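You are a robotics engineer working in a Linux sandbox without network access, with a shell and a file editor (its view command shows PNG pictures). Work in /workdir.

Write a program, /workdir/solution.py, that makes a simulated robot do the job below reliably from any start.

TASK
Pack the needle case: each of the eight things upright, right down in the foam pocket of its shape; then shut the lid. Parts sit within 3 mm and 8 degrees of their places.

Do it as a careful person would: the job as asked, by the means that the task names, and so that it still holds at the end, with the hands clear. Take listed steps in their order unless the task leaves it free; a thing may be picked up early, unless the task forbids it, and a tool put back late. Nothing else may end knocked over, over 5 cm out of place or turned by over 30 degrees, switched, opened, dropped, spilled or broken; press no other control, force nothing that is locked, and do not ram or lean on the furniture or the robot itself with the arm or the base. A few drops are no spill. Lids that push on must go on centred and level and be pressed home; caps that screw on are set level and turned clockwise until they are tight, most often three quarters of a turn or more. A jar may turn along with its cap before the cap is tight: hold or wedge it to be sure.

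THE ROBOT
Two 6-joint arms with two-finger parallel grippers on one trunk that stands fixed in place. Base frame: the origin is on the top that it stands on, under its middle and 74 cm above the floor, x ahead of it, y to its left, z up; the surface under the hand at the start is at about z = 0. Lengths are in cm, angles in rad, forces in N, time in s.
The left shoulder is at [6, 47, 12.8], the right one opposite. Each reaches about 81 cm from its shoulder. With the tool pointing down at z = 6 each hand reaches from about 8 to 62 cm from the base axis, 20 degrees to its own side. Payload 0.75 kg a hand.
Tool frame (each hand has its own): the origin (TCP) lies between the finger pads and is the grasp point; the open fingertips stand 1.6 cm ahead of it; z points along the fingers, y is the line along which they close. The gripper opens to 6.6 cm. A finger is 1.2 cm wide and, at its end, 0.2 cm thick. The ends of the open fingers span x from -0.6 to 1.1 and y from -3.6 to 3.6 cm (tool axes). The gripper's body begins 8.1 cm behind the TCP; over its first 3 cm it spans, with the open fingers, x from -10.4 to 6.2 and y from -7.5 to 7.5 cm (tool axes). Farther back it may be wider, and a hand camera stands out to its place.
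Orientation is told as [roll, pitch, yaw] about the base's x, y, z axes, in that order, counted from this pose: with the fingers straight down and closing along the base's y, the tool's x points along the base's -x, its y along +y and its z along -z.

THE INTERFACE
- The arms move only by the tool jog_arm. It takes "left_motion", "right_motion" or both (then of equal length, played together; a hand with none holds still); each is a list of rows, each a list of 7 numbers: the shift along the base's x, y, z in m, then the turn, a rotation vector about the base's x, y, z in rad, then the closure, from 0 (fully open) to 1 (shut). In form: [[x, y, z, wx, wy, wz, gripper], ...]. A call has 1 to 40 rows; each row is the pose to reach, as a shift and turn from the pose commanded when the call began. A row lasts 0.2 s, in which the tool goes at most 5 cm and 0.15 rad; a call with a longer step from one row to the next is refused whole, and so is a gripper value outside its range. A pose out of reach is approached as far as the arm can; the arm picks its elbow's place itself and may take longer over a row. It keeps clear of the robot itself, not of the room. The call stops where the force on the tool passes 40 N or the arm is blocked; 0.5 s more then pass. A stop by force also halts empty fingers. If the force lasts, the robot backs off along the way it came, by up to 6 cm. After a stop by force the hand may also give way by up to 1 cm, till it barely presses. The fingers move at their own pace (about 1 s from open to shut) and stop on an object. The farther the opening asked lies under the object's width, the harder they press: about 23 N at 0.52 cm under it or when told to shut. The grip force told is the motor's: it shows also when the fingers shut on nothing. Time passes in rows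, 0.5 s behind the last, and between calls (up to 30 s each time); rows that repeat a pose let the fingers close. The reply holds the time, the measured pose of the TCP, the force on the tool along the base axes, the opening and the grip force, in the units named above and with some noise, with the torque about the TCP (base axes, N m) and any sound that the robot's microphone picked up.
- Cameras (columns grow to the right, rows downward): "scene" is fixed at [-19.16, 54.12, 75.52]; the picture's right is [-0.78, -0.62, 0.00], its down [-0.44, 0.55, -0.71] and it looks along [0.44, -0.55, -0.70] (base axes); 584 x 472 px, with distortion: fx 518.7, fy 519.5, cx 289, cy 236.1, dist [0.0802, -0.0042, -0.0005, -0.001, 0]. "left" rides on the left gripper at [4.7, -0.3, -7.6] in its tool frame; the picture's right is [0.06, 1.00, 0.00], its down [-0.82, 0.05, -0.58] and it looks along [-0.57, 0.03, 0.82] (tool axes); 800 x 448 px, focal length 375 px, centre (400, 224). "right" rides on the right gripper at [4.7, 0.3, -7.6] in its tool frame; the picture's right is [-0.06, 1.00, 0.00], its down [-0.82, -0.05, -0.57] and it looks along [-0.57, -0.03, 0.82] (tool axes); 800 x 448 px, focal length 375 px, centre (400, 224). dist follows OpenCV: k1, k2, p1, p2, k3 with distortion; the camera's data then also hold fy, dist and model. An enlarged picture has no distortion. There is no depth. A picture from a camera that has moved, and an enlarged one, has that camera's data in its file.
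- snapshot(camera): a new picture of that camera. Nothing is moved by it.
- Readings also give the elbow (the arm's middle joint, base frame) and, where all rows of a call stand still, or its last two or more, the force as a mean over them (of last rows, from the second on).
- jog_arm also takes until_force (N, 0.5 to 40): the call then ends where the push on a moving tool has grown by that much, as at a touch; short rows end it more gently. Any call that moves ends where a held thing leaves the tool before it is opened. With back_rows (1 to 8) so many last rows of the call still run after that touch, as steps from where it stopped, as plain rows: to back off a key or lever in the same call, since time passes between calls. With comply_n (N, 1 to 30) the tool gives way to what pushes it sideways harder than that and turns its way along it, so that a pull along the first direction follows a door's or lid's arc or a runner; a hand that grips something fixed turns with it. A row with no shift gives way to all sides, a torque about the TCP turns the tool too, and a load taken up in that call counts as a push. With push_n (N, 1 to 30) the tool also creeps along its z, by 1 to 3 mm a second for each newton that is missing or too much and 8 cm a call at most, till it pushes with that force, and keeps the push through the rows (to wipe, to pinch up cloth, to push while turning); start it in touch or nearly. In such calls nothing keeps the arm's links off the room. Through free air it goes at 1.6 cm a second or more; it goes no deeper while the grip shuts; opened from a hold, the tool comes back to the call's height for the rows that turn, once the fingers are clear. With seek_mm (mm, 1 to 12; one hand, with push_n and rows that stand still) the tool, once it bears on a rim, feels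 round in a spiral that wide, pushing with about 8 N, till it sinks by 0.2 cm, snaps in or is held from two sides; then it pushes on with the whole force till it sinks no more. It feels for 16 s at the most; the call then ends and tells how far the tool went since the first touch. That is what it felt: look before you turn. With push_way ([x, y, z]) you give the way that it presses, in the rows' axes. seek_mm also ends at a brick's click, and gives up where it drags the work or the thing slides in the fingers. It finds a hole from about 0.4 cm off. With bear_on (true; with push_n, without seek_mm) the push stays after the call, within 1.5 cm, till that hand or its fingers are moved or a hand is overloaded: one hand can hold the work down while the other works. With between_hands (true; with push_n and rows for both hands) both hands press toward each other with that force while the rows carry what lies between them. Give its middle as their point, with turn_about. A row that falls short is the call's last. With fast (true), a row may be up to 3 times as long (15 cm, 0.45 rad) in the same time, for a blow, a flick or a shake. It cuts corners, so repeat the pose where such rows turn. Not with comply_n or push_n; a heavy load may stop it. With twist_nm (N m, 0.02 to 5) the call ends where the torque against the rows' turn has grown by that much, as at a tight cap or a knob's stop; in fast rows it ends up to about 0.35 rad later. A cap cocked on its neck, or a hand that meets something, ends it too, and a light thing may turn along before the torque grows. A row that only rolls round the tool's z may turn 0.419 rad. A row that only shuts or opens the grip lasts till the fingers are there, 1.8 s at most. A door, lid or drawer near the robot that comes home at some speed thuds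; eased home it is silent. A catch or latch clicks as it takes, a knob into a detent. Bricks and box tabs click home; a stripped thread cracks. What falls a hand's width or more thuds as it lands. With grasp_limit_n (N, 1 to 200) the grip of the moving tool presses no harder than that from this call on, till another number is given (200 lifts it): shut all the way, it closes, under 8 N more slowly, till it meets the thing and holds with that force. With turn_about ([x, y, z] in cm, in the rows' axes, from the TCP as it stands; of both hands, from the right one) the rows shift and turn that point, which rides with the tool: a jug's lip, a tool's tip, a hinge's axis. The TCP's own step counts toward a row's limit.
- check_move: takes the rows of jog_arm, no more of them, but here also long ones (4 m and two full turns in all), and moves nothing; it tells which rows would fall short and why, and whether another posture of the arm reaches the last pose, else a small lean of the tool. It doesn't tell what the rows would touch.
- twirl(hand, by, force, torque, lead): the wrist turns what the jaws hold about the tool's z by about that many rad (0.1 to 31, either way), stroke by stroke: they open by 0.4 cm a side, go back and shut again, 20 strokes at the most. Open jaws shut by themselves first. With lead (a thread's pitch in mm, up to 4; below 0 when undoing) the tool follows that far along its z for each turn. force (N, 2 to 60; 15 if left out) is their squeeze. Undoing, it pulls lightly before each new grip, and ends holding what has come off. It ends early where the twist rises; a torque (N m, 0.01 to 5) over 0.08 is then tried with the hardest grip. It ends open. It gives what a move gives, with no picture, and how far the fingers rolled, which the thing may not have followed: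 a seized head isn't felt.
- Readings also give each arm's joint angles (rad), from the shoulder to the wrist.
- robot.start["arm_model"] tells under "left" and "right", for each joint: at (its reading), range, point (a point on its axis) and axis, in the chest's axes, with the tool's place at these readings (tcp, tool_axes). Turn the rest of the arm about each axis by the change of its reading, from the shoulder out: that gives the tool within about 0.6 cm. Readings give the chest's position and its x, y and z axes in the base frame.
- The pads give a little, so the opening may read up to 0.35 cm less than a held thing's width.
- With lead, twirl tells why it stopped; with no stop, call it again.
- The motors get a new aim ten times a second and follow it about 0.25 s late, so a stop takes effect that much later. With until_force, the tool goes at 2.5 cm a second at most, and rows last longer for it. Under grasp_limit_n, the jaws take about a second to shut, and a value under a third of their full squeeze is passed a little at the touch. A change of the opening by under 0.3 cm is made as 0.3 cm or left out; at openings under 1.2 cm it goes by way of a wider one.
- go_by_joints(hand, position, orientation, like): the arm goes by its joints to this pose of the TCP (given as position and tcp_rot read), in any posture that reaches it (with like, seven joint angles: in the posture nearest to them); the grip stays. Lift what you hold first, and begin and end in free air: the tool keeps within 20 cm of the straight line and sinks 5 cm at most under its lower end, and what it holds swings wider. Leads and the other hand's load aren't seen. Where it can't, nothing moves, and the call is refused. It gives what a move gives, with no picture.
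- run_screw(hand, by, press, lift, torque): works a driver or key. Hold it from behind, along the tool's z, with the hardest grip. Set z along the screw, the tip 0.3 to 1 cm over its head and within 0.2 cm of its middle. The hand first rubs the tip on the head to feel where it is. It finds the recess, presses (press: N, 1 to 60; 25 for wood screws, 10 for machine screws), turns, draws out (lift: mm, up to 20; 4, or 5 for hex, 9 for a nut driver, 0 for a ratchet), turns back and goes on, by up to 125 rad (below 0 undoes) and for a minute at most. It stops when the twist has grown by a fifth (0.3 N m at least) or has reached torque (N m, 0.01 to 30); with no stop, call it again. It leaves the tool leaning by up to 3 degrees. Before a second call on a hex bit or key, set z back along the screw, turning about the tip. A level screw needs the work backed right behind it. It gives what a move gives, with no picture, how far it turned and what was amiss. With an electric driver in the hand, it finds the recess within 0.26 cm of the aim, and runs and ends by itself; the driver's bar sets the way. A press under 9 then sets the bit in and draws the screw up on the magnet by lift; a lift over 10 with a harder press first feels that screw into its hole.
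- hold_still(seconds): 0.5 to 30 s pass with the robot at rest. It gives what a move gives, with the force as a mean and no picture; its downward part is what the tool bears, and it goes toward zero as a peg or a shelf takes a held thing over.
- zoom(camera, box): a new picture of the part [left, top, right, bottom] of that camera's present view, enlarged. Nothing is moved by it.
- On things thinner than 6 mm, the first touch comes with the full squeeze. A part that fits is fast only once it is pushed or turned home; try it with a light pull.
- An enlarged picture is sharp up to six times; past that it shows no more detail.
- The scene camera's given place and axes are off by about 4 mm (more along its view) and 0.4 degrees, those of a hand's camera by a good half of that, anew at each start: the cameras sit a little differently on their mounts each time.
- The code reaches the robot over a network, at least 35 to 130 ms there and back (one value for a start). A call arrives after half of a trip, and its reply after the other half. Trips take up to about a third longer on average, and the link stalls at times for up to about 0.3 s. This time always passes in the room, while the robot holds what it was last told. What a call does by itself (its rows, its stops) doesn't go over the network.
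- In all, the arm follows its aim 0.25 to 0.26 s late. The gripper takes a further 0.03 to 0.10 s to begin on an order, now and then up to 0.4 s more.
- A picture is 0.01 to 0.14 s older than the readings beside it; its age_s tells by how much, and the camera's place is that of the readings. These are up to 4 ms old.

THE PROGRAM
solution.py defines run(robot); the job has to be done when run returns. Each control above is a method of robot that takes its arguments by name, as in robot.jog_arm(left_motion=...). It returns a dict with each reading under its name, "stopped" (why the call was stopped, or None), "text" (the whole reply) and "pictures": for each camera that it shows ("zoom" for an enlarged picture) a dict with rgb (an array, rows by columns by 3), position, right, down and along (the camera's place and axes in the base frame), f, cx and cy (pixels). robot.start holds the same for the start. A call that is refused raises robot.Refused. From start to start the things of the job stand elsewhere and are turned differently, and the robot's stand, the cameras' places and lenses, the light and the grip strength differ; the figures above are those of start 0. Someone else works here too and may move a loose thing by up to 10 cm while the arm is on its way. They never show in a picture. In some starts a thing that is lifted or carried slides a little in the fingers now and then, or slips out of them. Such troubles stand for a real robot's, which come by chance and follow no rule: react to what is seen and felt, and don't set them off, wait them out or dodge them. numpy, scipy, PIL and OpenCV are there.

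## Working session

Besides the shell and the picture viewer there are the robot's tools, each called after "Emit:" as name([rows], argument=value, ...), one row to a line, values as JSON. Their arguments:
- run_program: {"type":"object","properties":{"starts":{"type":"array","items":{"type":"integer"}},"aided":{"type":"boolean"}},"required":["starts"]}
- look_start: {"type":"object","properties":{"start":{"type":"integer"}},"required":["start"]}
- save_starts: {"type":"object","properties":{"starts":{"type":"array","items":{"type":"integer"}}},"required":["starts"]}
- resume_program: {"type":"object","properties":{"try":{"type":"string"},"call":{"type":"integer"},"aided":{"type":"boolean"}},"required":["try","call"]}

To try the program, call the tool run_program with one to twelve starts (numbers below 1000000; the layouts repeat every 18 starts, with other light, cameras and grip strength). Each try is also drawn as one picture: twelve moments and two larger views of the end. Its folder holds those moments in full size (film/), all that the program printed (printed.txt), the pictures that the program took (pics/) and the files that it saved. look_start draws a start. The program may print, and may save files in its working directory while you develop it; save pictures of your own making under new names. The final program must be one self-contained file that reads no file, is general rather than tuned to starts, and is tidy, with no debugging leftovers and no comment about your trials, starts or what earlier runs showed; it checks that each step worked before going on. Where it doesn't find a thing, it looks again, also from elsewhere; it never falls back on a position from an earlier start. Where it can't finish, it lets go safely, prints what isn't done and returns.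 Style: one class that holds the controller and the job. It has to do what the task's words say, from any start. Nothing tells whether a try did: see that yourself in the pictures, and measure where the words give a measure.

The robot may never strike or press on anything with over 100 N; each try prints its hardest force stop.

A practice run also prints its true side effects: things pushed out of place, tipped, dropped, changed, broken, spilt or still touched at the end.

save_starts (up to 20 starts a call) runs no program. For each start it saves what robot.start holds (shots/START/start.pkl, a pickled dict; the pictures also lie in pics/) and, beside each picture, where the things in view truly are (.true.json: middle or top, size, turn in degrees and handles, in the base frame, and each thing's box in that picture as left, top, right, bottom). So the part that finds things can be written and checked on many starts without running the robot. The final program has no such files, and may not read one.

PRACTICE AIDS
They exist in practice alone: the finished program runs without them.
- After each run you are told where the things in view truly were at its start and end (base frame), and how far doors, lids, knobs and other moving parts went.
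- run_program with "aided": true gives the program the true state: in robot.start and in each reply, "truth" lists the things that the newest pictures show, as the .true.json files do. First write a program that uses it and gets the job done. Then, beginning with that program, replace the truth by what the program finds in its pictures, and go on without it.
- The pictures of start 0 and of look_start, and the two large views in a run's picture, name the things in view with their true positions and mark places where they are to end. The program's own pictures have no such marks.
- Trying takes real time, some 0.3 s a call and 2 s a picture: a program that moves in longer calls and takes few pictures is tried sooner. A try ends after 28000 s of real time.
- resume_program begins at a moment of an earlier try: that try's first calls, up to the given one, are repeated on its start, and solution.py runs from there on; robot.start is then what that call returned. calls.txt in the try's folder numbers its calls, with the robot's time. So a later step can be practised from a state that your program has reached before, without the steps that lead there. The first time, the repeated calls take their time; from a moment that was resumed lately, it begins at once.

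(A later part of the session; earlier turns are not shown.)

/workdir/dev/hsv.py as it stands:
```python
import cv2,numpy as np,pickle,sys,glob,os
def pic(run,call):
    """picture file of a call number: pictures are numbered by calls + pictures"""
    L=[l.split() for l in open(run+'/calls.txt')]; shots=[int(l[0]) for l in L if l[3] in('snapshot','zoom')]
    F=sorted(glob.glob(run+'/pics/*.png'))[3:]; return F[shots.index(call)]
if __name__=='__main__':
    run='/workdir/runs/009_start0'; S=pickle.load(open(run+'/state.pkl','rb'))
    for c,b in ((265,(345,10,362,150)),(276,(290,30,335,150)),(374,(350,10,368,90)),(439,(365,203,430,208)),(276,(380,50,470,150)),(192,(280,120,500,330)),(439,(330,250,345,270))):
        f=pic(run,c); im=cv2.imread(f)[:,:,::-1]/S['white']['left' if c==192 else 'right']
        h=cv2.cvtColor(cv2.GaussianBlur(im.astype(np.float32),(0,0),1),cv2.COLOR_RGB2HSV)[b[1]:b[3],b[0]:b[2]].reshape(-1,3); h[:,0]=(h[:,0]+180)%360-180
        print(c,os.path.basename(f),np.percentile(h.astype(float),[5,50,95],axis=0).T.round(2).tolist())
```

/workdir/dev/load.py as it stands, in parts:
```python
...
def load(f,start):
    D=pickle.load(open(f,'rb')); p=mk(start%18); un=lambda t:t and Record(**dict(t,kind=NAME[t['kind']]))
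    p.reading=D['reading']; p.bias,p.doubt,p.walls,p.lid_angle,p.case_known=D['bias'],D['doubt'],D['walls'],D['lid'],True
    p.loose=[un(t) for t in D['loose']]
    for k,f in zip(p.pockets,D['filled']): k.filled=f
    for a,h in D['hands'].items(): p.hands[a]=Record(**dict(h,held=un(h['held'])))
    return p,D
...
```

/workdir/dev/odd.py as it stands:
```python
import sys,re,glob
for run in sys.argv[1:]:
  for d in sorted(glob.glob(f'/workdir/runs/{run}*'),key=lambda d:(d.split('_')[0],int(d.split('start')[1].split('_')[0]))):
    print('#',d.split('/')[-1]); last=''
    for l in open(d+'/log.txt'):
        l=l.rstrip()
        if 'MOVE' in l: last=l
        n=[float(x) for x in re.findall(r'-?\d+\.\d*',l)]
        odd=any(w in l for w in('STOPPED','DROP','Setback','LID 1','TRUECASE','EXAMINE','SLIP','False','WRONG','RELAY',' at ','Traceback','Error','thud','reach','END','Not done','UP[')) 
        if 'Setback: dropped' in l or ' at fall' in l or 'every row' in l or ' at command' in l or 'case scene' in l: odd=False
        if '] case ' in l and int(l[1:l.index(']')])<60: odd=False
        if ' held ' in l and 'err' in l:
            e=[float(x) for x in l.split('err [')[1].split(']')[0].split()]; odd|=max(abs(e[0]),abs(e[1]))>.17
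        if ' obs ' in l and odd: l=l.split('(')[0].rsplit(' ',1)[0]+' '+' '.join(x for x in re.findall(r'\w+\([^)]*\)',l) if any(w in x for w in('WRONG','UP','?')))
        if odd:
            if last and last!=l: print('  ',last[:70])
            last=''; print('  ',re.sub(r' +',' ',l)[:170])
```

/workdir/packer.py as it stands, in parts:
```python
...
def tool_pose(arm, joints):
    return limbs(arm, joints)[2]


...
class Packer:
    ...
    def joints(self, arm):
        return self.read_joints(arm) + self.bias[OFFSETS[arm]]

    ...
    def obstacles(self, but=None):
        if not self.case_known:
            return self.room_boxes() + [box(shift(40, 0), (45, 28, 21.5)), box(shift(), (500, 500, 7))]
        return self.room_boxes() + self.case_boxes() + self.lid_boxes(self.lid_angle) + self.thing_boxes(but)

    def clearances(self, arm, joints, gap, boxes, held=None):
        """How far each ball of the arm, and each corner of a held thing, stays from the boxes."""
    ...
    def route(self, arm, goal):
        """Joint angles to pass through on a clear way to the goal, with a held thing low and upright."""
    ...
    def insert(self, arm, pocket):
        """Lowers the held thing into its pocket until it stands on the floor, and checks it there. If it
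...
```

```bash
cd /workdir && python3 dev/odd.py 018_start13 | grep -v "SLIP" | cut -c1-150 | tail -22; ls runs/018_start13/route*; python3 - <<'E'
import sys,glob; sys.path.insert(0,'dev')
from load import *
p,d=load(glob.glob('runs/018_start13/route*.pkl')[0],13)
arm,goal=d['arm'],d['goal']; s=p.joints(arm); print(s,goal,tool_pose(arm,s)[:3,3],tool_pose(arm,goal)[:3,3])
J=np.linspace(s,goal,9); c=p.clearances(arm,J,p.reading[arm+'_finger_gap'],p.obstacles(),p.hands[arm].held); print(c.min(1),c.argmin(1))
for k in range(8):
    try: print(len(p.route(arm,goal)),end=' ')
    except p.Trouble as e: print('fail',end=' ')
E
```

```text
   [215] obs left box(28.0,30.4 0.70/1.0 UP[ 0.8 0.5 -0. ] err0.7)
   [239] === MOVE box right 18.7 direct w 3.2 lean 60
   [245] at hold < take < take < advance
   Setback: the right hand has no room for the stylus box.
   [247] === MOVE box right 15.1 direct w 3.2 lean 50
   [250] at hold < take < take < advance
   Setback: the right hand has no room for the stylus box.
   [252] === MOVE centre left 4.0 direct w 3.8 lean 15
   [266] DROP centre tilt [27.89 16.5 8.04]
   [287] EXAMINE centre(32.5,17.5 0.91/1.0 err0.6) 0.989-0.00 0.963-0.00 0.960-0.00 0.947-0.35 0.948-0.36
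   [316] === MOVE drive left 2.2 direct w 1.6 lean 5
   [329] DROP drive carry [17.24 -1.1 12.46]
   [345] EXAMINE drive(17.7,-1.3 0.87/1.0 err0.3) 0.917-0.00 0.955-0.00 0.954-0.00 0.943-0.00 0.941-0.00
   [407] === MOVE bottle left 1.6 direct w 1.6 lean 15
   [422] DROP bottle tilt [45.1 28.38 10.83]
   [429] obs left bottle(47.0,35.3 0.88/1.0? UP[ 0.4 0.9 -0. ] err0.7)
   [438] EXAMINE bottle(47.3,35.5 0.89/1.0 UP[ 0.4 0.9 -0. ] err0.8) 0.992-0.04 0.985-0.10 0.989-0.10 0.975-0.10 0.973-0.10
   [439] === MOVE bottle left 9.6 direct w 1.6 lean 40
   [443] obs left bottle(47.4,35.6 0.89/1.0 UP[0.4 0.9 0. ] err0.9)
   [466] === MOVE box right 10.5 direct w 3.2 lean 5
   [544] LID 1.7
   [550] END [1, 1, 1, 1, 1, 1, 1, 1] True setbacks 8 cpu 74
runs/018_start13/route118.pkl
[ 1.67 -0.28  2.53 -0.76  0.96 -1.23] [ 1.18  0.5   1.38 -0.64  1.26 -1.48] [ 14.96 -23.64   8.04] [35.35 -5.67 10.94]
[-0.2  -1.53 -2.47 -1.54 -0.2   1.11  1.94  2.28  2.1 ] [54 53  7 55 55 55 55 55 55]
fail fail fail fail fail 3 3 3 
```

```bash
cd /workdir && ls && wc -l src/*.py && cat src/00_head.py src/10_pictures.py
```

```text
__pycache__
dev
packer.py
pics
runs
shots
solution.py
src
start0
v
  330 src/00_head.py
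  108 src/10_pictures.py
  252 src/20_motion.py
  244 src/30_seeing.py
  294 src/40_things.py
  102 src/50_plan.py
  194 src/60_handling.py
   66 src/70_lid.py
   77 src/90_run.py
 1667 total
"""Packs the needle case and shuts its lid.

Lengths are in cm, angles in rad, and poses are 4 x 4 matrices in the base frame. The arms read their
poses wrongly by some degrees, so the case, whose shape is known, serves to calibrate the arms and the
cameras. Each thing is then measured on the table, in the fingers and in its pocket.
"""
from types import SimpleNamespace as Record

import cv2
import numpy as np
from scipy.sparse.csgraph import dijkstra
from scipy.spatial.transform import Rotation

# ---------------------------------------------------------------------------------------------- geometry

X, Y, Z = 0, 1, 2


def shift(x=0.0, y=0.0, z=0.0):
    """A translation; arrays give a stack of them."""
    offset = np.stack(np.broadcast_arrays(x, y, z), -1)
    pose = np.tile(np.eye(4), offset.shape[:-1] + (1, 1))
    pose[..., :3, 3] = offset
    return pose


def turn(axis, angle):
    """A rotation about a coordinate axis; an array gives a stack of them."""
    pose = np.tile(np.eye(4), np.shape(angle) + (1, 1))
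    i, j = (axis + 1) % 3, (axis + 2) % 3
    pose[..., i, i] = pose[..., j, j] = np.cos(angle)
    pose[..., j, i] = np.sin(angle)
    pose[..., i, j] = -np.sin(angle)
    return pose


def nudge(step):
    """The pose of a shift and a rotation vector, given as six numbers."""
    step = np.array(step, float)
    pose = shift(step[..., 0], step[..., 1], step[..., 2])
    pose[..., :3, :3] = Rotation.from_rotvec(step[..., 3:].reshape(-1, 3)).as_matrix().reshape(step.shape[:-1] + (3, 3))
    return pose


def change(start, end):
    """The shift and the rotation vector, in base axes, that lead from one pose to another."""
    spin = Rotation.from_matrix(end[..., :3, :3] @ np.swapaxes(start[..., :3, :3], -1, -2))
    return np.concatenate([end[..., :3, 3] - start[..., :3, 3], spin.as_rotvec()], -1)


def moved(pose, step):
    """The pose after such a change."""
    result = nudge(step) @ pose
    result[..., :3, 3] = pose[..., :3, 3] + np.asarray(step)[..., :3]
    return result


def inverse(pose):
    return np.linalg.inv(pose)


def carry(pose, points):
    """Points (n x 3) taken through a pose or a stack of poses."""
    return np.atleast_2d(points) @ np.swapaxes(pose[..., :3, :3], -1, -2) + pose[..., None, :3, 3]


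def length(vectors):
    return np.linalg.norm(vectors, axis=-1)


def grid(*values):
    """All combinations of the values, one to a row."""
    return np.stack(np.meshgrid(*values, indexing='ij'), -1).reshape(-1, len(values)).astype(float)


CORNERS = grid([-1, 1], [-1, 1], [-1, 1])


def circle(count):
    return np.linspace(0, 2 * np.pi, count, endpoint=False)


def box(pose, half, radius=0.0):
    """An obstacle: a box that is padded all round by the radius."""
    return Record(into=inverse(pose), half=np.array(half, float), radius=radius)


def distances(points, boxes):
    """How far each point lies outside the nearest of the boxes."""
    flat = points.reshape(-1, 3).T.astype(np.float32)
    least = np.full(flat.shape[1], 99.0, np.float32)
    for solid in boxes:
        into, half = solid.into.astype(np.float32), solid.half.astype(np.float32)
        beyond = np.abs(into[:3, :3] @ flat + into[:3, 3:]) - half[:, None]
        outside = np.sqrt((np.maximum(beyond, 0) ** 2).sum(0))
        least = np.minimum(least, outside + np.minimum(beyond.max(0), 0) - solid.radius)
    return least.reshape(points.shape[:-1])


def hidden(eye, points, boxes):
    """Whether a box lies between the eye and each point."""
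    hit = np.zeros(np.broadcast_shapes(np.shape(eye), points.shape)[:-1], bool)
    for solid in boxes:
        start, half = carry(solid.into, eye), solid.half + solid.radius
        way = carry(solid.into, points) - start + 1e-9
        first, second = (-half - start) / way, (half - start) / way
        enter, leave = np.minimum(first, second).max(-1), np.maximum(first, second).min(-1)
        hit |= (enter < leave) & (enter < 1) & (leave > 0)
    return hit


# ---------------------------------------------------------------------------------------------- the robot

ARMS = ('left', 'right')
SIDE = {'left': 1, 'right': -1}
JOINT_SIGNS = {'left': np.array([-1, 1, 1, -1, 1, -1]), 'right': np.ones(6)}
SHOULDER_X, SHOULDER_Y, SHOULDER_Z = 6.0, 47.0, 12.8
UPPER_ARM, ELBOW_OFFSET, FOREARM, HAND = 30.0, 6.0, 30.0, 19.97
LOWEST = np.array([-2.6, -1.6, 0.42, -2.4, 0.25, -2.9])
HIGHEST = np.array([2.6, 1.17, 2.9, 2.4, 2.1, 2.9])
SAG = np.array([0, -0.025, -0.004, 0, 0, 0])
PLAY = np.array([0.005, 0.010, 0.006, 0.002, 0.002, 0.005])
OPEN = 6.6
DOWN = turn(Y, np.pi)
PINCH = shift(0.37, 0.0, 1.5)
HOVER, BACK = shift(z=4.5), shift(z=-4.5)
TAKING_ROOM, LEAVING_ROOM = 1.6, 0.8

# Balls (x, y, z, radius) in the tool frame that cover the hand. A finger's y counts from its pad.
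FINGER_BALLS = np.array([[x, y, z, radius] for xs, y, z, radius in (
    ((0.0, 0.75), 0.1, 1.45, 0.15), ((-0.1, 0.7), 0.35, 0.7, 0.5), ((-0.35, 0.7), 0.65, -0.5, 0.85),
    ((-0.6, 0.75), 1.05, -2.0, 1.2), ((-1.1, 0.3, 1.7), 1.4, -4.0, 1.6), ((-1.0, 1.7), 1.4, -6.2, 1.8)) for x in xs])
HAND_BALLS = np.array([[x, y, -9.6, 2.3] for x in (-1.4, 1.4) for y in (-6, -3, 0, 3, 6)] + [
    [4.7, 0, -8.3, 2.2], [-8.6, -1.1, -9.9, 2.4], [-8.6, 1.1, -9.9, 2.4], [-6.8, 0, -12.2, 3.4],
    [0, 0, -13, 4.3], [0, 0, -16.5, 4.2], [0, 0, -20, 4.5]])
FINGER_SHAPES = [np.array([[0.87, 0.18, 1.58], [0.87, 0, 1.58], [-0.13, 0, 1.6], [-0.13, 0.18, 1.6],
                           [-2.5, 0.65, -4.9], [2.15, 3.05, -4.9], [2.15, 0.65, -4.9], [-2.5, 3.05, -4.9]]),
                 np.array([[x, y, z] for x, z in ((1.5, -2), (2.85, -4.3), (3.0, -5.3), (-1, -4.5), (1, -6))
                           for y in (0.45, 1.0 - 0.4 * z)])]
MAST = [box(shift(z=2.5), (0, 0, 2.5), 5.8), box(shift(-7.9, 0, 31) @ turn(Y, -0.3), (0, 0, 27), 3.0)]
FEET = [box(shift(SHOULDER_X - 5, side * SHOULDER_Y), (5, 0, 6), 10.7) for side in SIDE.values()]


def limbs(arm, joints):
    """The poses of upper arm, forearm and tool at these joint angles."""
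    waist, shoulder, elbow, roll, pitch, twist = np.moveaxis(joints, -1, 0)
    upper = shift(SHOULDER_X, SIDE[arm] * SHOULDER_Y, SHOULDER_Z) @ turn(Z, waist) @ turn(Y, shoulder)
    fore = upper @ shift(ELBOW_OFFSET, 0, UPPER_ARM) @ turn(Y, elbow)
    return upper, fore, fore @ shift(z=FOREARM) @ turn(Z, roll) @ turn(Y, pitch) @ turn(Z, twist) @ shift(z=HAND)


def tool_pose(arm, joints):
    return limbs(arm, joints)[2]


def solve_joints(arm, tool):
    """The joint angles that put the tool at a pose; not numbers where it is out of reach."""
    wrist = tool[..., :3, 3] - HAND * tool[..., :3, Z] - [SHOULDER_X, SIDE[arm] * SHOULDER_Y, SHOULDER_Z]
    upper, offset = np.hypot(UPPER_ARM, ELBOW_OFFSET), np.arctan2(ELBOW_OFFSET, UPPER_ARM)
    cosine = (length(wrist) ** 2 - upper ** 2 - FOREARM ** 2) / (2 * upper * FOREARM)
    bend = np.arccos(np.where(np.abs(cosine) <= 1, cosine, np.nan))
    waist = np.arctan2(wrist[..., Y], wrist[..., X])
    shoulder = (np.arctan2(length(wrist[..., :2]), wrist[..., Z]) - offset
                - np.arctan2(FOREARM * np.sin(bend), upper + FOREARM * cosine))
    rest = turn(Y, -shoulder - bend - offset) @ turn(Z, -waist) @ tool
    return np.stack([waist, shoulder, bend + offset, np.arctan2(rest[..., Y, Z], rest[..., X, Z]),
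                     np.arccos(np.clip(rest[..., Z, Z], -1, 1)), np.arctan2(rest[..., Z, Y], -rest[..., Z, X])], -1)


def reserve(joints):
    """How far the joints stay from their limits; negative where a pose can't be reached."""
    return np.nan_to_num(np.minimum(joints - LOWEST, HIGHEST - joints).min(-1), nan=-1.0)


def arm_balls(arm, joints, gap):
    """Centres and radii of balls that cover the arm."""
    upper, fore, tool = limbs(arm, joints)
    parts = [(tool @ shift(y=side * gap / 2), FINGER_BALLS * [1, side, 1, 1]) for side in (1, -1)]
    parts += [(tool, HAND_BALLS), (fore, grid([0], [0], np.arange(0, 30, 4.5), [4.5])),
              (upper, grid([0], [0], [14, 22, 29], [5.0]))]
    return (np.concatenate([carry(pose, balls[:, :3]) for pose, balls in parts], -2),
            np.concatenate([balls[:, 3] for _, balls in parts]))


# ---------------------------------------------------------------------------------------------- the things

def lathe(*profile):
    """Points on a turned shape, from (radius, height) pairs."""
    return np.array([[r * np.cos(angle), r * np.sin(angle), z] for r, z in profile for angle in circle(40)])


def block(half_x, half_y, low, high, fillet):
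    """Points on a box with rounded edges."""
    ways = np.array([way for way in grid(range(3), range(3), range(3)) if way.max() == 2])
    corner = np.array([half_x, half_y, (high - low) / 2]) - fillet + fillet * ways / length(ways)[:, None]
    return np.vstack([corner * signs for signs in CORNERS]) + [0, 0, (low + high) / 2]


def grip(width, height, slide=0.0, across=Y, lean=np.pi, price=0.0):
    """Ways to pinch a thing across an axis: tool poses in its frame, each with the width and a price."""
    leans, slides = grid(np.arange(-lean, lean, np.pi / 36), np.unique(np.linspace(-slide, slide, 5))).T
    axes = {X: [turn(Z, np.pi / 2)], Y: [np.eye(4)], Z: [turn(X, np.pi / 2), turn(X, -np.pi / 2)]}[across]
    return [Record(pose=shift(x, 0, height) @ axis @ turn(Y, angle) @ DOWN @ inverse(PINCH), width=width,
                   price=price + 0.5 * abs(x)) for axis in axes for angle, x in zip(leans, slides)]


# Lowest and highest hue in degrees, and least saturation.
COLOURS = {'maroon': (-35, -3, 0.3), 'red': (-8, 11, 0.42), 'orange': (12, 36, 0.38), 'wood': (11, 37, 0.33),
           'brass': (33, 58, 0.38), 'yellow': (36, 66, 0.35), 'green': (105, 165, 0.3), 'blue': (-160, -122, 0.3)}

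# A thing stands on the origin of its frame, with its length along x, and looks the same in so many
# turns about z. It is a stack of convex slabs, each with its colour if that isn't black or white.
ROUND = 24
WEIGHT = Record(
    name='record weight', half=np.array([2.6, 2.6, 1.95]), turns=ROUND, colour='brass',
    slabs=[(lathe((2.57, 0), (2.6, 0.03), (2.6, 1.77), (2.57, 1.8)), 'brass'),
           (lathe((1.2, 1.8), (1.2, 3.81), (1.11, 3.9)), 'brass')],
    grips=grip(2.4, 2.6, lean=np.pi / 3) + grip(5.2, 0.9, price=3.0))
CENTRE = Record(
    name='record centre', half=np.array([1.9, 1.9, 1.3]), turns=ROUND, colour='red',
    slabs=[(lathe((1.85, 0), (1.9, 0.05), (1.9, 2.08), (1.6, 2.35), (1.0, 2.5), (0.36, 2.6)), 'red'),
           (lathe((0.36, 2.6), (0.36, 2.61)), None)],
    grips=grip(3.8, 1.55, lean=np.pi / 3) + grip(3.8, 0.9, price=3.0))
BOTTLE = Record(
    name='stylus cleaner bottle', half=np.array([1.2, 1.2, 2.8]), turns=ROUND, colour='green',
    slabs=[(lathe((1.1, 0), (1.2, 0.1), (1.2, 1.15)), 'green'), (lathe((1.21, 1.15), (1.21, 2.95)), None),
           (lathe((1.2, 2.95), (1.2, 3.72), (0.81, 4.1)), 'green'),
           (lathe((0.81, 4.1), (0.81, 5.5), (0.71, 5.6)), 'green')],
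    grips=grip(1.6, 4.65, lean=np.pi / 3) + grip(2.4, 2.6, price=3.0))
BRUSH = Record(
    name='record brush', half=np.array([4.2, 1.1, 1.7]), turns=2, colour='wood',
    slabs=[(block(4.07, 0.97, 0, 0.8, 0.1), 'maroon'), (block(4.2, 1.1, 0.8, 3.4, 0.4), 'wood')],
    grips=grip(2.2, 2.15, slide=2.4) + grip(2.2, 1.4, price=3.0) + grip(3.4, 1.7, slide=2.4, across=Z, price=3.0))
STYLUS_BOX = Record(
    name='stylus box', half=np.array([1.6, 1.6, 1.7]), turns=4, colour='orange',
    slabs=[(block(1.6, 1.6, 0, 3.4, 0.16), 'orange'), (lathe((1.08, 3.4), (1.08, 3.41)), None)],
    grips=grip(3.2, 2.2) + grip(3.2, 1.6, price=3.0))
DRIVE = Record(
    name='music drive', half=np.array([2.9, 0.8, 2.2]), turns=2, colour='blue',
    slabs=[(block(2.9, 0.8, 0, 4.4, 0.24), 'blue')],
    grips=grip(1.6, 3.2, slide=1.6) + grip(5.8, 3.2, across=X, price=3.0)
    + grip(1.6, 2.2, price=3.0) + grip(5.8, 2.2, across=X, price=4.0))
KINDS = (WEIGHT, CENTRE, BOTTLE, BRUSH, STYLUS_BOX, DRIVE)


def middle(thing):
    return carry(thing.pose, [0, 0, thing.kind.half[Z]])[0]


def thing_box(thing):
    return box(thing.pose @ shift(z=thing.kind.half[Z]), thing.kind.half)


def same_place(first, second):
    """Whether two sightings take up the same room."""
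    return (length(middle(first) - middle(second)) < 3.0
            or min(distances(middle(a), [thing_box(b)]) for a, b in ((first, second), (second, first))) < 1.0)


def alike(kind):
    """The turns after which a thing looks the same."""
    return turn(Z, circle(kind.turns))


def resting(kind):
    """The ways in which a thing can lie with its middle over the origin, each with the number of
    quarter turns in the fingers that it takes to stand it up."""
    ways = [(np.eye(4), 0), (turn(Y, np.pi / 2), 1), (turn(Y, np.pi), 2)]
    if kind.turns == 2:
        ways.append((turn(X, np.pi / 2), 1 if 2 * kind.half[X] < OPEN else 2))
    return [(shift(z=np.abs(way[Z, :3]) @ kind.half) @ way @ shift(z=-kind.half[Z]), steps) for way, steps in ways]


def lying_poses(kind):
    """Poses that cover those ways, turned all round."""
    poses = []
    for way, _ in resting(kind):
        turns = kind.turns if abs(way[Z, Z]) > 0.5 else 1
        poses += list(turn(Z, circle(ROUND)[:ROUND // turns]) @ way)
    return poses


def lies_alike(kind, first, second):
    """Whether a thing has the same side up at two poses, and its top the same way if it doesn't stand."""
    same_side = kind.turns > 2 or abs(first[Z, :2] @ second[Z, :2]) + first[Z, Z] * second[Z, Z] > 0.9
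    return same_side and first[:3, Z] @ second[:3, Z] > 0.9


# ---------------------------------------------------------------------------------------------- the case

# The case's frame lies on the table under the middle of the foam, with y toward the hinge.
CASE_X, CASE_Y, RIM_Z, RIM_WIDTH, FOAM_Z = 13.53, 8.04, 4.58, 0.48, 4.2
CHAMFER, CLEARANCE = 0.155, 0.08
HINGE = shift(0, 8.3, 4.6)
LID_OPEN, LID_LENGTH, LID_DEPTH = np.radians(110), 16.34, 3.5
POCKETS = [(WEIGHT, shift(-9.0, 3.5, 2.8)), (CENTRE, shift(-2.0, 3.5, 3.2)), (CENTRE, shift(4.2, 3.5, 3.2)),
           (BOTTLE, shift(9.8, 3.8, 1.2)), (BRUSH, shift(-7.4, -3.7, 2.6)), (STYLUS_BOX, shift(0.4, -3.5, 2.6)),
           (STYLUS_BOX, shift(5.4, -3.5, 2.6)), (DRIVE, shift(10.3, -3.2, 1.8) @ turn(Z, np.pi / 2))]


def rectangle(half_x, half_y, count):
    """Points along the sides of a rectangle, and the outward normals there."""
    normals = np.repeat([[1.0, 0, 0], [0, 1, 0], [-1, 0, 0], [0, -1, 0]], count, 0)
    along = np.tile(np.linspace(-0.82, 0.82, count), 4)[:, None] * np.cross([0, 0, 1], normals)
    return (normals + along) * [half_x, half_y, 0], normals


def pocket_edge(kind):
    """Points round the floor of the pocket for a thing, and the outward normals there."""
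    if kind.turns == ROUND:
        return lathe((kind.half[X] + CLEARANCE, 0)), lathe((1, 0))
    return rectangle(*kind.half[:2] + CLEARANCE, 9)


def pocket_margin(kind, points):
    """How far points lie within the pocket's walls, seen from above."""
    if kind.turns == ROUND:
        return kind.half[X] + CLEARANCE - length(points[..., :2])
    return (kind.half[:2] + CLEARANCE - np.abs(points[..., :2])).min(-1)


# ---------------------------------------------------------------------------------------------- calibration

# The unknowns: joint offsets, camera mounts, the case's x, y and yaw, and what is amiss in a single view.
OFFSETS = {'left': slice(0, 6), 'right': slice(6, 12)}
MOUNTS = {'left': slice(12, 18), 'right': slice(18, 24), 'scene': slice(24, 30)}
CASE, VIEW = slice(30, 33), slice(33, 39)
VIEW_SPREAD = np.array([0.04] * 3 + [0.0012] * 3)
SPREAD = np.r_[[0.02, 0.01, 0.01, 0.04, 0.025, 0.04] * 2, ([0.3] * 3 + [0.005] * 3) * 2, [0.6] * 3, [0.008] * 3,
               20, 20, 1, VIEW_SPREAD]


# ---------------------------------------------------------------------------------------------- pictures

def project(view, points):
    """The pixels of points that are given in the camera's frame."""
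    return view.centre + view.focal * points[..., :2] / np.maximum(points[..., Z:], 0.05)


def pixels_of(view, points):
    """The pixels of points that are given in the base frame."""
    return project(view, carry(inverse(view.pose), points))


def rays(view, pixels):
    """The directions of pixels in the base frame, scaled to a depth of one."""
    return np.c_[(np.atleast_2d(pixels) - view.centre) / view.focal, np.ones(np.size(pixels) // 2)] @ view.pose[:3, :3].T


def sample(image, pixels):
    pixels = np.clip(pixels, -9, 9999).astype(np.float32)
    return cv2.remap(image, pixels[..., 0], pixels[..., 1], cv2.INTER_LINEAR)


def paint(image, pixels, value):
    """Fills the convex hull of the pixels."""
    hull = cv2.convexHull(np.round(np.clip(pixels, -9999, 9999) * 16).astype(np.int32))
    cv2.fillConvexPoly(image, hull, value, shift=4)


def colour_mask(view, colour):
    """One where the view has this colour, else zero."""
    if colour not in view.masks:
        low, high, least = COLOURS[colour]
        hue, saturation, value = np.moveaxis(view.hsv, -1, 0)
        match = ((hue - low) % 360 < high - low) & (saturation > least) & (saturation * value > 9)
        view.masks[colour] = match.astype(np.float32)
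    return view.masks[colour]


def profiles(image, pixels, normals, radius):
    """The image along lines across edge points, in steps of half a pixel, and the offsets of the steps."""
    offsets = np.arange(-radius - 1.5, radius + 1.6, 0.5)
    lines = pixels[:, None] + offsets[:, None] * normals[:, None]
    aside = normals[:, None, ::-1] * [1.5, -1.5]
    return (sample(image, lines - aside) + sample(image, lines) + sample(image, lines + aside)) / 3, offsets


def peaks(strength, preference, offsets):
    """Where each row of strengths has its most preferred peak, and how strong that is."""
    before, here, after = strength[:, :-2], strength[:, 1:-1], strength[:, 2:]
    score = np.where((here >= before) & (here >= after), (strength * preference)[:, 1:-1], 0)
    best = np.arange(len(score)), score.argmax(1)
    fine = 0.25 * (before[best] - after[best]) / np.minimum(before[best] - 2 * here[best] + after[best], -1e-6)
    return offsets[1:-1][best[1]] + np.clip(fine, -0.25, 0.25), score[best]


def converge(views, place, doubt, stages, noise=1.2):
    """Fits a model to edges in some views.

    `place` turns steps of the unknowns, whose covariance is `doubt`, into poses of the model in the base
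    frame as the views see it. Each stage is a radius in pixels and a function that, given a view, a pose
    and that radius, returns model points, the pixels where they were found, the normals of the edges
    there, and how many points it looked for. `noise` is the error of a point in pixels.
    Gives the step, its covariance, how many points fit and how many were looked for.
    """
    size = len(doubt)
    step, left = np.zeros(size), doubt
    for radius, match in stages:
        matches = [match(view, place(step), radius) for view in views]
        for _ in range(3):
            poses = place(step + 1e-5 * np.eye(size + 1, size, -1))
            errors = np.hstack([((pixels_of(view, carry(poses, points)) - pixels) * normals).sum(-1)
                                for view, (points, pixels, normals, _) in zip(views, matches)])
            slopes = (errors[1:] - errors[0]) / 1e-5
            pulls = slopes / (1 + (errors[0] / max(0.7, radius / 4)) ** 2) / max(noise, radius / 3) ** 2
            left = doubt @ inverse(np.eye(size) + pulls @ slopes.T @ doubt)
            step = left @ pulls @ (slopes.T @ step - errors[0])
    return step, (left + left.T) / 2, np.sum(np.abs(errors[0]) < 0.45 * radius), sum(match[3] for match in matches)


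def pins(points, pixels):
    """A match that ties model points to pixels."""
    return np.repeat(points, 2, 0), np.repeat(pixels, 2, 0), np.tile(np.eye(2), (len(points), 1)), 0


def case_edges(eye, pockets):
    """The edges of the case's rim and of these pockets that show from an eye, in the case's frame.

    Gives points, normals that point to the brighter or yellower side, and whether yellow marks the edge.
    """
    outer, outward = rectangle(CASE_X, CASE_Y, 25)
    parts = [(outer + [0, 0, RIM_Z], -outward, outward[:, Y] < 0.5, False),
             (outer - RIM_WIDTH * outward + [0, 0, RIM_Z], outward, np.ones(len(outer), bool), False)]
    for pocket in pockets:
        floor, normals = pocket_edge(pocket.kind)
        depth, local = FOAM_Z - pocket.seat[Z, 3], carry(inverse(pocket.seat), eye)
        lip = floor + [0, 0, depth - CHAMFER]
        bevel_shows = ((local - lip) * ([0, 0, 1] - normals)).sum(1) > 0
        lip[~bevel_shows] += CHAMFER * (normals[~bevel_shows] + [0, 0, 1])
        behind = pocket_margin(pocket.kind, lip - (local - lip) * lip[:, Z:] / (local - lip)[:, Z:])
        above = pocket_margin(pocket.kind, floor + (local - floor) * depth / local[:, Z:])
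        lip, floor, normals = carry(pocket.seat, lip), carry(pocket.seat, floor), normals @ pocket.seat[:3, :3].T
        parts += [(lip, -normals, behind > 0.15, True), (lip, normals, behind < -0.15, False),
                  (floor + [0, 0, 0.04], -normals, above > 0.2, True)]
    return (np.vstack([points[shows] for points, _, shows, _ in parts]),
            np.vstack([normals[shows] for _, normals, shows, _ in parts]),
            np.concatenate([np.full(shows.sum(), yellow) for _, _, shows, yellow in parts]))
```

```bash
cd /workdir && cat src/20_motion.py
```

```text
class Packer:
    """The controller and the job."""

    class Trouble(Exception):
        """A step that can't be done as planned."""

    def __init__(self, robot):
        self.robot = robot
        self.reading = robot.start
        self.random = np.random.default_rng(0)
        self.bias, self.doubt = np.zeros(len(SPREAD)), np.diag(SPREAD ** 2)
        self.case_known, self.lid_angle, self.walls = False, LID_OPEN, []
        self.pockets = [Record(kind=kind, seat=seat, filled=False, failures=0) for kind, seat in POCKETS]
        self.loose, self.upset, self.lost_near, self.setbacks = [], set(), None, 0
        self.surveyed = self.case_doubted = self.shut = False
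        self.white = {name: self.white_of(picture['rgb']) for name, picture in robot.start['pictures'].items()}
        self.hands = {}
        for arm in ARMS:
            self.hands[arm] = Record(
                aim=self.read_joints(arm) + SAG, sag=SAG.copy(), play=PLAY.copy(), gap=OPEN, held=None, slack=2.0,
                mount=inverse(tool_pose(arm, self.read_joints(arm))) @ self.camera_of(robot.start['pictures'][arm]))

    # ------------------------------------------------------------------------------------------ moving

    def read_joints(self, arm):
        """The joint angles as read, refined by the finer reading of the tool's position."""
        joints = np.delete(self.reading[arm + '_joint angles'], 2) * JOINT_SIGNS[arm]
        places = tool_pose(arm, joints + 1e-4 * np.eye(7, 6, -1))[:, :3, 3]
        slopes = (places[1:] - places[0]) / 1e-4
        miss = self.reading[arm + '_position'] - places[0]
        return joints + slopes @ np.linalg.solve(slopes.T @ slopes + 400 * np.eye(3), miss)

    def joints(self, arm):
        return self.read_joints(arm) + self.bias[OFFSETS[arm]]

    def tool(self, arm):
        return tool_pose(arm, self.joints(arm))

    def command(self, arm, aims, gripping=False):
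        """Sends joint aims, one to a row. Near the arm's foot they are checked first."""
        hand = self.hands[arm]
        for first in range(0, len(aims), 40):
            part = aims[first:first + 40]
            poses = tool_pose(arm, part)
            steps = change(tool_pose(arm, hand.aim), poses) * [0.01, 0.01, 0.01, 1, 1, 1]
            motion = {arm + '_motion': np.c_[steps, np.full(len(part), 1 - hand.gap / OPEN)].tolist()}
            try:
                if (not gripping and distances(poses[:, :3, 3], FEET).min() < 10
                        and "robot's body" in self.robot.check_move(**motion)['text']):
                    raise self.Trouble(f'the {arm} arm would meet its own foot')
                self.reading = self.robot.jog_arm(**motion)
            except self.robot.Refused as refusal:
                raise self.Trouble(f'a move of the {arm} arm was refused: {refusal}') from refusal
            hand.aim, stop = part[-1], self.reading['stopped']
            if stop or 'out of reach' in self.reading['text']:
                hand.aim = self.read_joints(arm) + hand.sag
                if not stop and length(change(tool_pose(arm, hand.aim), poses[-1]) * [1, 1, 1, 12, 12, 12]) > 2.5:
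                    stop = 'out of reach'
            if stop and not gripping:
                self.setbacks += 3 * ('blocked' in stop or 'force' in stop)
                raise self.Trouble(f"the {arm} arm did not finish its move ({stop.split(';')[0]})")

    def drive(self, arm, path, free=True):
        """Leads the arm along a path of true joint angles.

        The aims run ahead of the path by what gravity and friction take from each joint. Moves through
        free air teach how much that is.
        """
        hand, before = self.hands[arm], self.read_joints(arm)
        path = path - self.bias[OFFSETS[arm]]
        ways, way = [], np.zeros(6)
        for step in np.diff(np.vstack([before, path]), axis=0):
            way = np.where(np.abs(step) > 2e-4, np.sign(step), way)
            ways.append(way)
        aims = path + hand.sag + hand.play * np.array(ways)
        self.command(arm, np.vstack([aims, aims[-1]]))
        if free:
            after = self.read_joints(arm)
            lag = hand.aim - after
            sliding = (after - before) * way > 0.0015
            hand.sag = np.where(sliding, lag - hand.play * way, np.clip(hand.sag, lag - hand.play, lag + hand.play))

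    @staticmethod
    def span(arm, start, end):
        """The length of a move in joint space, with turns counted at the hand's outer parts."""
        poses = tool_pose(arm, np.linspace(start, end, 7))
        steps = change(poses[:-1], poses[1:])
        return np.maximum(length(steps[:, :3]), 22 * length(steps[:, 3:])).max() * 6

    def swing(self, arm, goal):
        """Moves straight through joint space, starting and ending gently."""
        start = self.joints(arm)
        share = np.linspace(0, 1, 3 + int(self.span(arm, start, goal) / 1.6))[1:, None]
        self.drive(arm, start + (goal - start) * share ** 2 * (3 - 2 * share))

    def glide(self, arm, pose, pace=0.7, free=True):
        """Moves the tool in a straight line, by `pace` in each row."""
        start = self.tool(arm)
        step = change(start, pose)
        count = 1 + int(max(length(step[:3]), 12 * length(step[3:])) / pace)
        path = solve_joints(arm, moved(start, np.linspace(0, 1, count + 1)[1:, None] * step))
        if not np.abs(np.diff(np.vstack([self.joints(arm), path]), axis=0)).max() < 0.5:
            raise self.Trouble(f'the {arm} arm has no straight way to its goal')
        self.drive(arm, path, free)

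    def settle(self, arm, pose, tolerance, tries=6):
        """Glides to a pose and corrects until the fingertips are there. Gives the shift that is left."""
        for _ in range(tries):
            miss = change(self.tool(arm) @ PINCH, pose @ PINCH)
            if length(miss[:3] * [1, 1, 0.5]) < tolerance and length(miss[3:]) < tolerance / 4:
                break
            self.glide(arm, pose)
        return change(self.tool(arm) @ PINCH, pose @ PINCH)[:3]

    def set_gap(self, arm, gap):
        """Opens or shuts the fingers, and gives the opening that they come to."""
        hand = self.hands[arm]
        gap = float(np.clip(gap, 0, OPEN))
        if gap != hand.gap:
            hand.gap = gap
            self.command(arm, np.tile(hand.aim, (3, 1)), gripping=True)
        return self.reading[arm + '_finger_gap']

    # ------------------------------------------------------------------------------------------ finding ways

    def case_pose(self, bias=None):
        x, y, yaw = np.moveaxis((self.bias if bias is None else bias)[..., CASE], -1, 0)
        return shift(x, y) @ turn(Z, yaw)

    def lid_pose(self, angle):
        return self.case_pose() @ HINGE @ turn(X, -angle)

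    def lid_boxes(self, angle):
        lid = self.lid_pose(angle)
        return [box(lid @ shift(0, CASE_Y - LID_LENGTH, LID_DEPTH / 2), (CASE_X, CASE_Y, LID_DEPTH / 2)),
                box(lid @ shift(0, -LID_LENGTH - 0.7, 1.5), (3.0, 0.75, 0.5))]

    def case_boxes(self):
        return [box(self.case_pose() @ shift(z=FOAM_Z / 2), (CASE_X, CASE_Y, FOAM_Z / 2)),
                box(self.case_pose() @ shift(0, -9.4, 2.3), (5.5, 1.4, 0.8))]

    def seated(self, pocket):
        """The thing that belongs in a pocket, in its place."""
        return Record(kind=pocket.kind, pose=self.case_pose() @ pocket.seat)

    def thing_boxes(self, but=None):
        things = self.loose + [self.seated(pocket) for pocket in self.pockets if pocket.filled]
        return [thing_box(thing) for thing in things if thing is not but]

    def room_boxes(self):
        """The table, the walls, the mast, and the feet of the arms."""
        return [box(shift(z=-50), (500, 500, 50))] + self.walls + MAST + FEET

    def obstacles(self, but=None):
        if not self.case_known:
            return self.room_boxes() + [box(shift(40, 0), (45, 28, 21.5)), box(shift(), (500, 500, 7))]
        return self.room_boxes() + self.case_boxes() + self.lid_boxes(self.lid_angle) + self.thing_boxes(but)

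    def clearances(self, arm, joints, gap, boxes, held=None):
        """How far each ball of the arm, and each corner of a held thing, stays from the boxes."""
        centres, radii = arm_balls(arm, joints, gap)
        clear = distances(centres, boxes) - radii - self.hands[arm].slack
        if held is None:
            return clear
        corners = grid([-1, 0, 1], [-1, 1], [0, 2]) * held.kind.half
        return np.concatenate([clear, distances(carry(tool_pose(arm, joints) @ held.pose, corners), boxes)], -1)

    def strain(self, arm, poses, gaps, boxes, leeway=0.0):
        """A price for each tool pose that grows near obstacles and joint limits, and is infinite past them."""
        joints = solve_joints(arm, poses)
        price = np.full(joints.shape[:-1], np.inf)
        good = reserve(joints) > -leeway / 5
        clear = self.clearances(arm, joints[good], gaps[good], boxes)
        tight = np.exp(-np.maximum(clear, 0) / 0.8).sum(-1) * 0.5 + 2 * np.exp(-reserve(joints[good]) / 0.1)
        price[good] = np.where(clear.min(-1) > -leeway, tight, np.inf)
        return price

    def route(self, arm, goal):
        """Joint angles to pass through on a clear way to the goal, with a held thing low and upright."""
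        held, start, boxes = self.hands[arm].held, self.joints(arm), self.obstacles()
        gap = self.reading[arm + '_finger_gap']
        least = np.minimum(1.2, self.clearances(arm, np.array([start, goal]), gap, boxes, held).min(0) - 0.25)

        def price(first, second):
            span = self.span(arm, first, second)
            joints = np.linspace(first, second, 4 + int(span / 1.2))
            clear = self.clearances(arm, joints, gap, boxes, held)
            if (clear < least).any():
                return np.inf
            extra = 6 * np.exp(-clear.min(1) / 1.2)
            if held is not None:
                extra += np.maximum((tool_pose(arm, joints) @ held.pose)[:, Z, 3] - 9, 0) / 5
            return 4 + span * (1 + extra.mean())

        for scatter in (1.0, 1.5, 2.0):
            share = np.clip(self.random.uniform(-0.4, 1.4, (500, 1)), 0, 1)
            steps = self.random.normal(size=(500, 6)) * self.random.uniform(0, scatter, (500, 1)) * [9, 9, 9, .1, .1, .3]
            steps[:, Z] = np.abs(steps[:, Z])
            back = shift(z=self.random.uniform(-12, 0, 500))
            stops = solve_joints(arm, moved(tool_pose(arm, start + share * (goal - start)) @ back, steps))
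            stops = stops[reserve(stops) > 0]
            stops = stops[self.clearances(arm, stops, gap, boxes, held).min(1) > 1.5][:int(45 * scatter)]
            nodes = np.vstack([start, goal, stops])
            poses = tool_pose(arm, nodes)
            prices = 4 + np.maximum(length(poses[:, None, :3, 3] - poses[:, :3, 3]),
                                    18 * np.abs(nodes[:, None] - nodes).max(-1))
            priced = set()
            while True:
                totals, previous = dijkstra(prices, indices=1, return_predecessors=True)
                if np.isinf(totals[0]):
                    break
                way = [0]
                while way[-1] != 1:
                    way.append(previous[way[-1]])
                legs = [(i, j) for i, j in zip(way, way[1:]) if (i, j) not in priced]
                if not legs:
                    return nodes[way[1:]]
                for i, j in legs:
                    prices[i, j] = prices[j, i] = price(nodes[i], nodes[j])
                    priced |= {(i, j), (j, i)}
        raise self.Trouble(f'the {arm} arm finds no clear way')

    def travel(self, arm, pose):
        """Takes the tool to a pose, with the other arm out of the way."""
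        self.park('left' if arm == 'right' else 'right')
        for joints in self.route(arm, solve_joints(arm, pose)):
            self.swing(arm, joints)

    def retreat(self, arm, pose):
        """Moves the tool straight toward a pose, as far as there is room."""
        start = self.tool(arm)
        poses = moved(start, np.linspace(0, 1, 8)[:, None] * change(start, pose))
        joints = solve_joints(arm, poses)
        clear = self.clearances(arm, joints, self.reading[arm + '_finger_gap'], self.obstacles()).min(1)
        good = np.cumprod((reserve(joints) > -0.05) & (clear > min(clear[0], 0.5) - 0.3)).sum()
        if good > 1:
            self.glide(arm, poses[good - 1], 0.5)

    def park(self, arm):
        home = solve_joints(arm, shift(28, SIDE[arm] * 42, 24) @ DOWN)
        if np.abs(self.joints(arm) - home).max() > 0.15:
            for joints in self.route(arm, home):
                self.swing(arm, joints)

    def rise(self, arm):
        """Lifts the hand by the shoulder alone until it is above the open lid."""
        joints = self.joints(arm)
        while tool_pose(arm, joints)[Z, 3] < 28:
            joints = joints - [0, 0.02, 0, 0, 0, 0]
        self.swing(arm, joints)
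```

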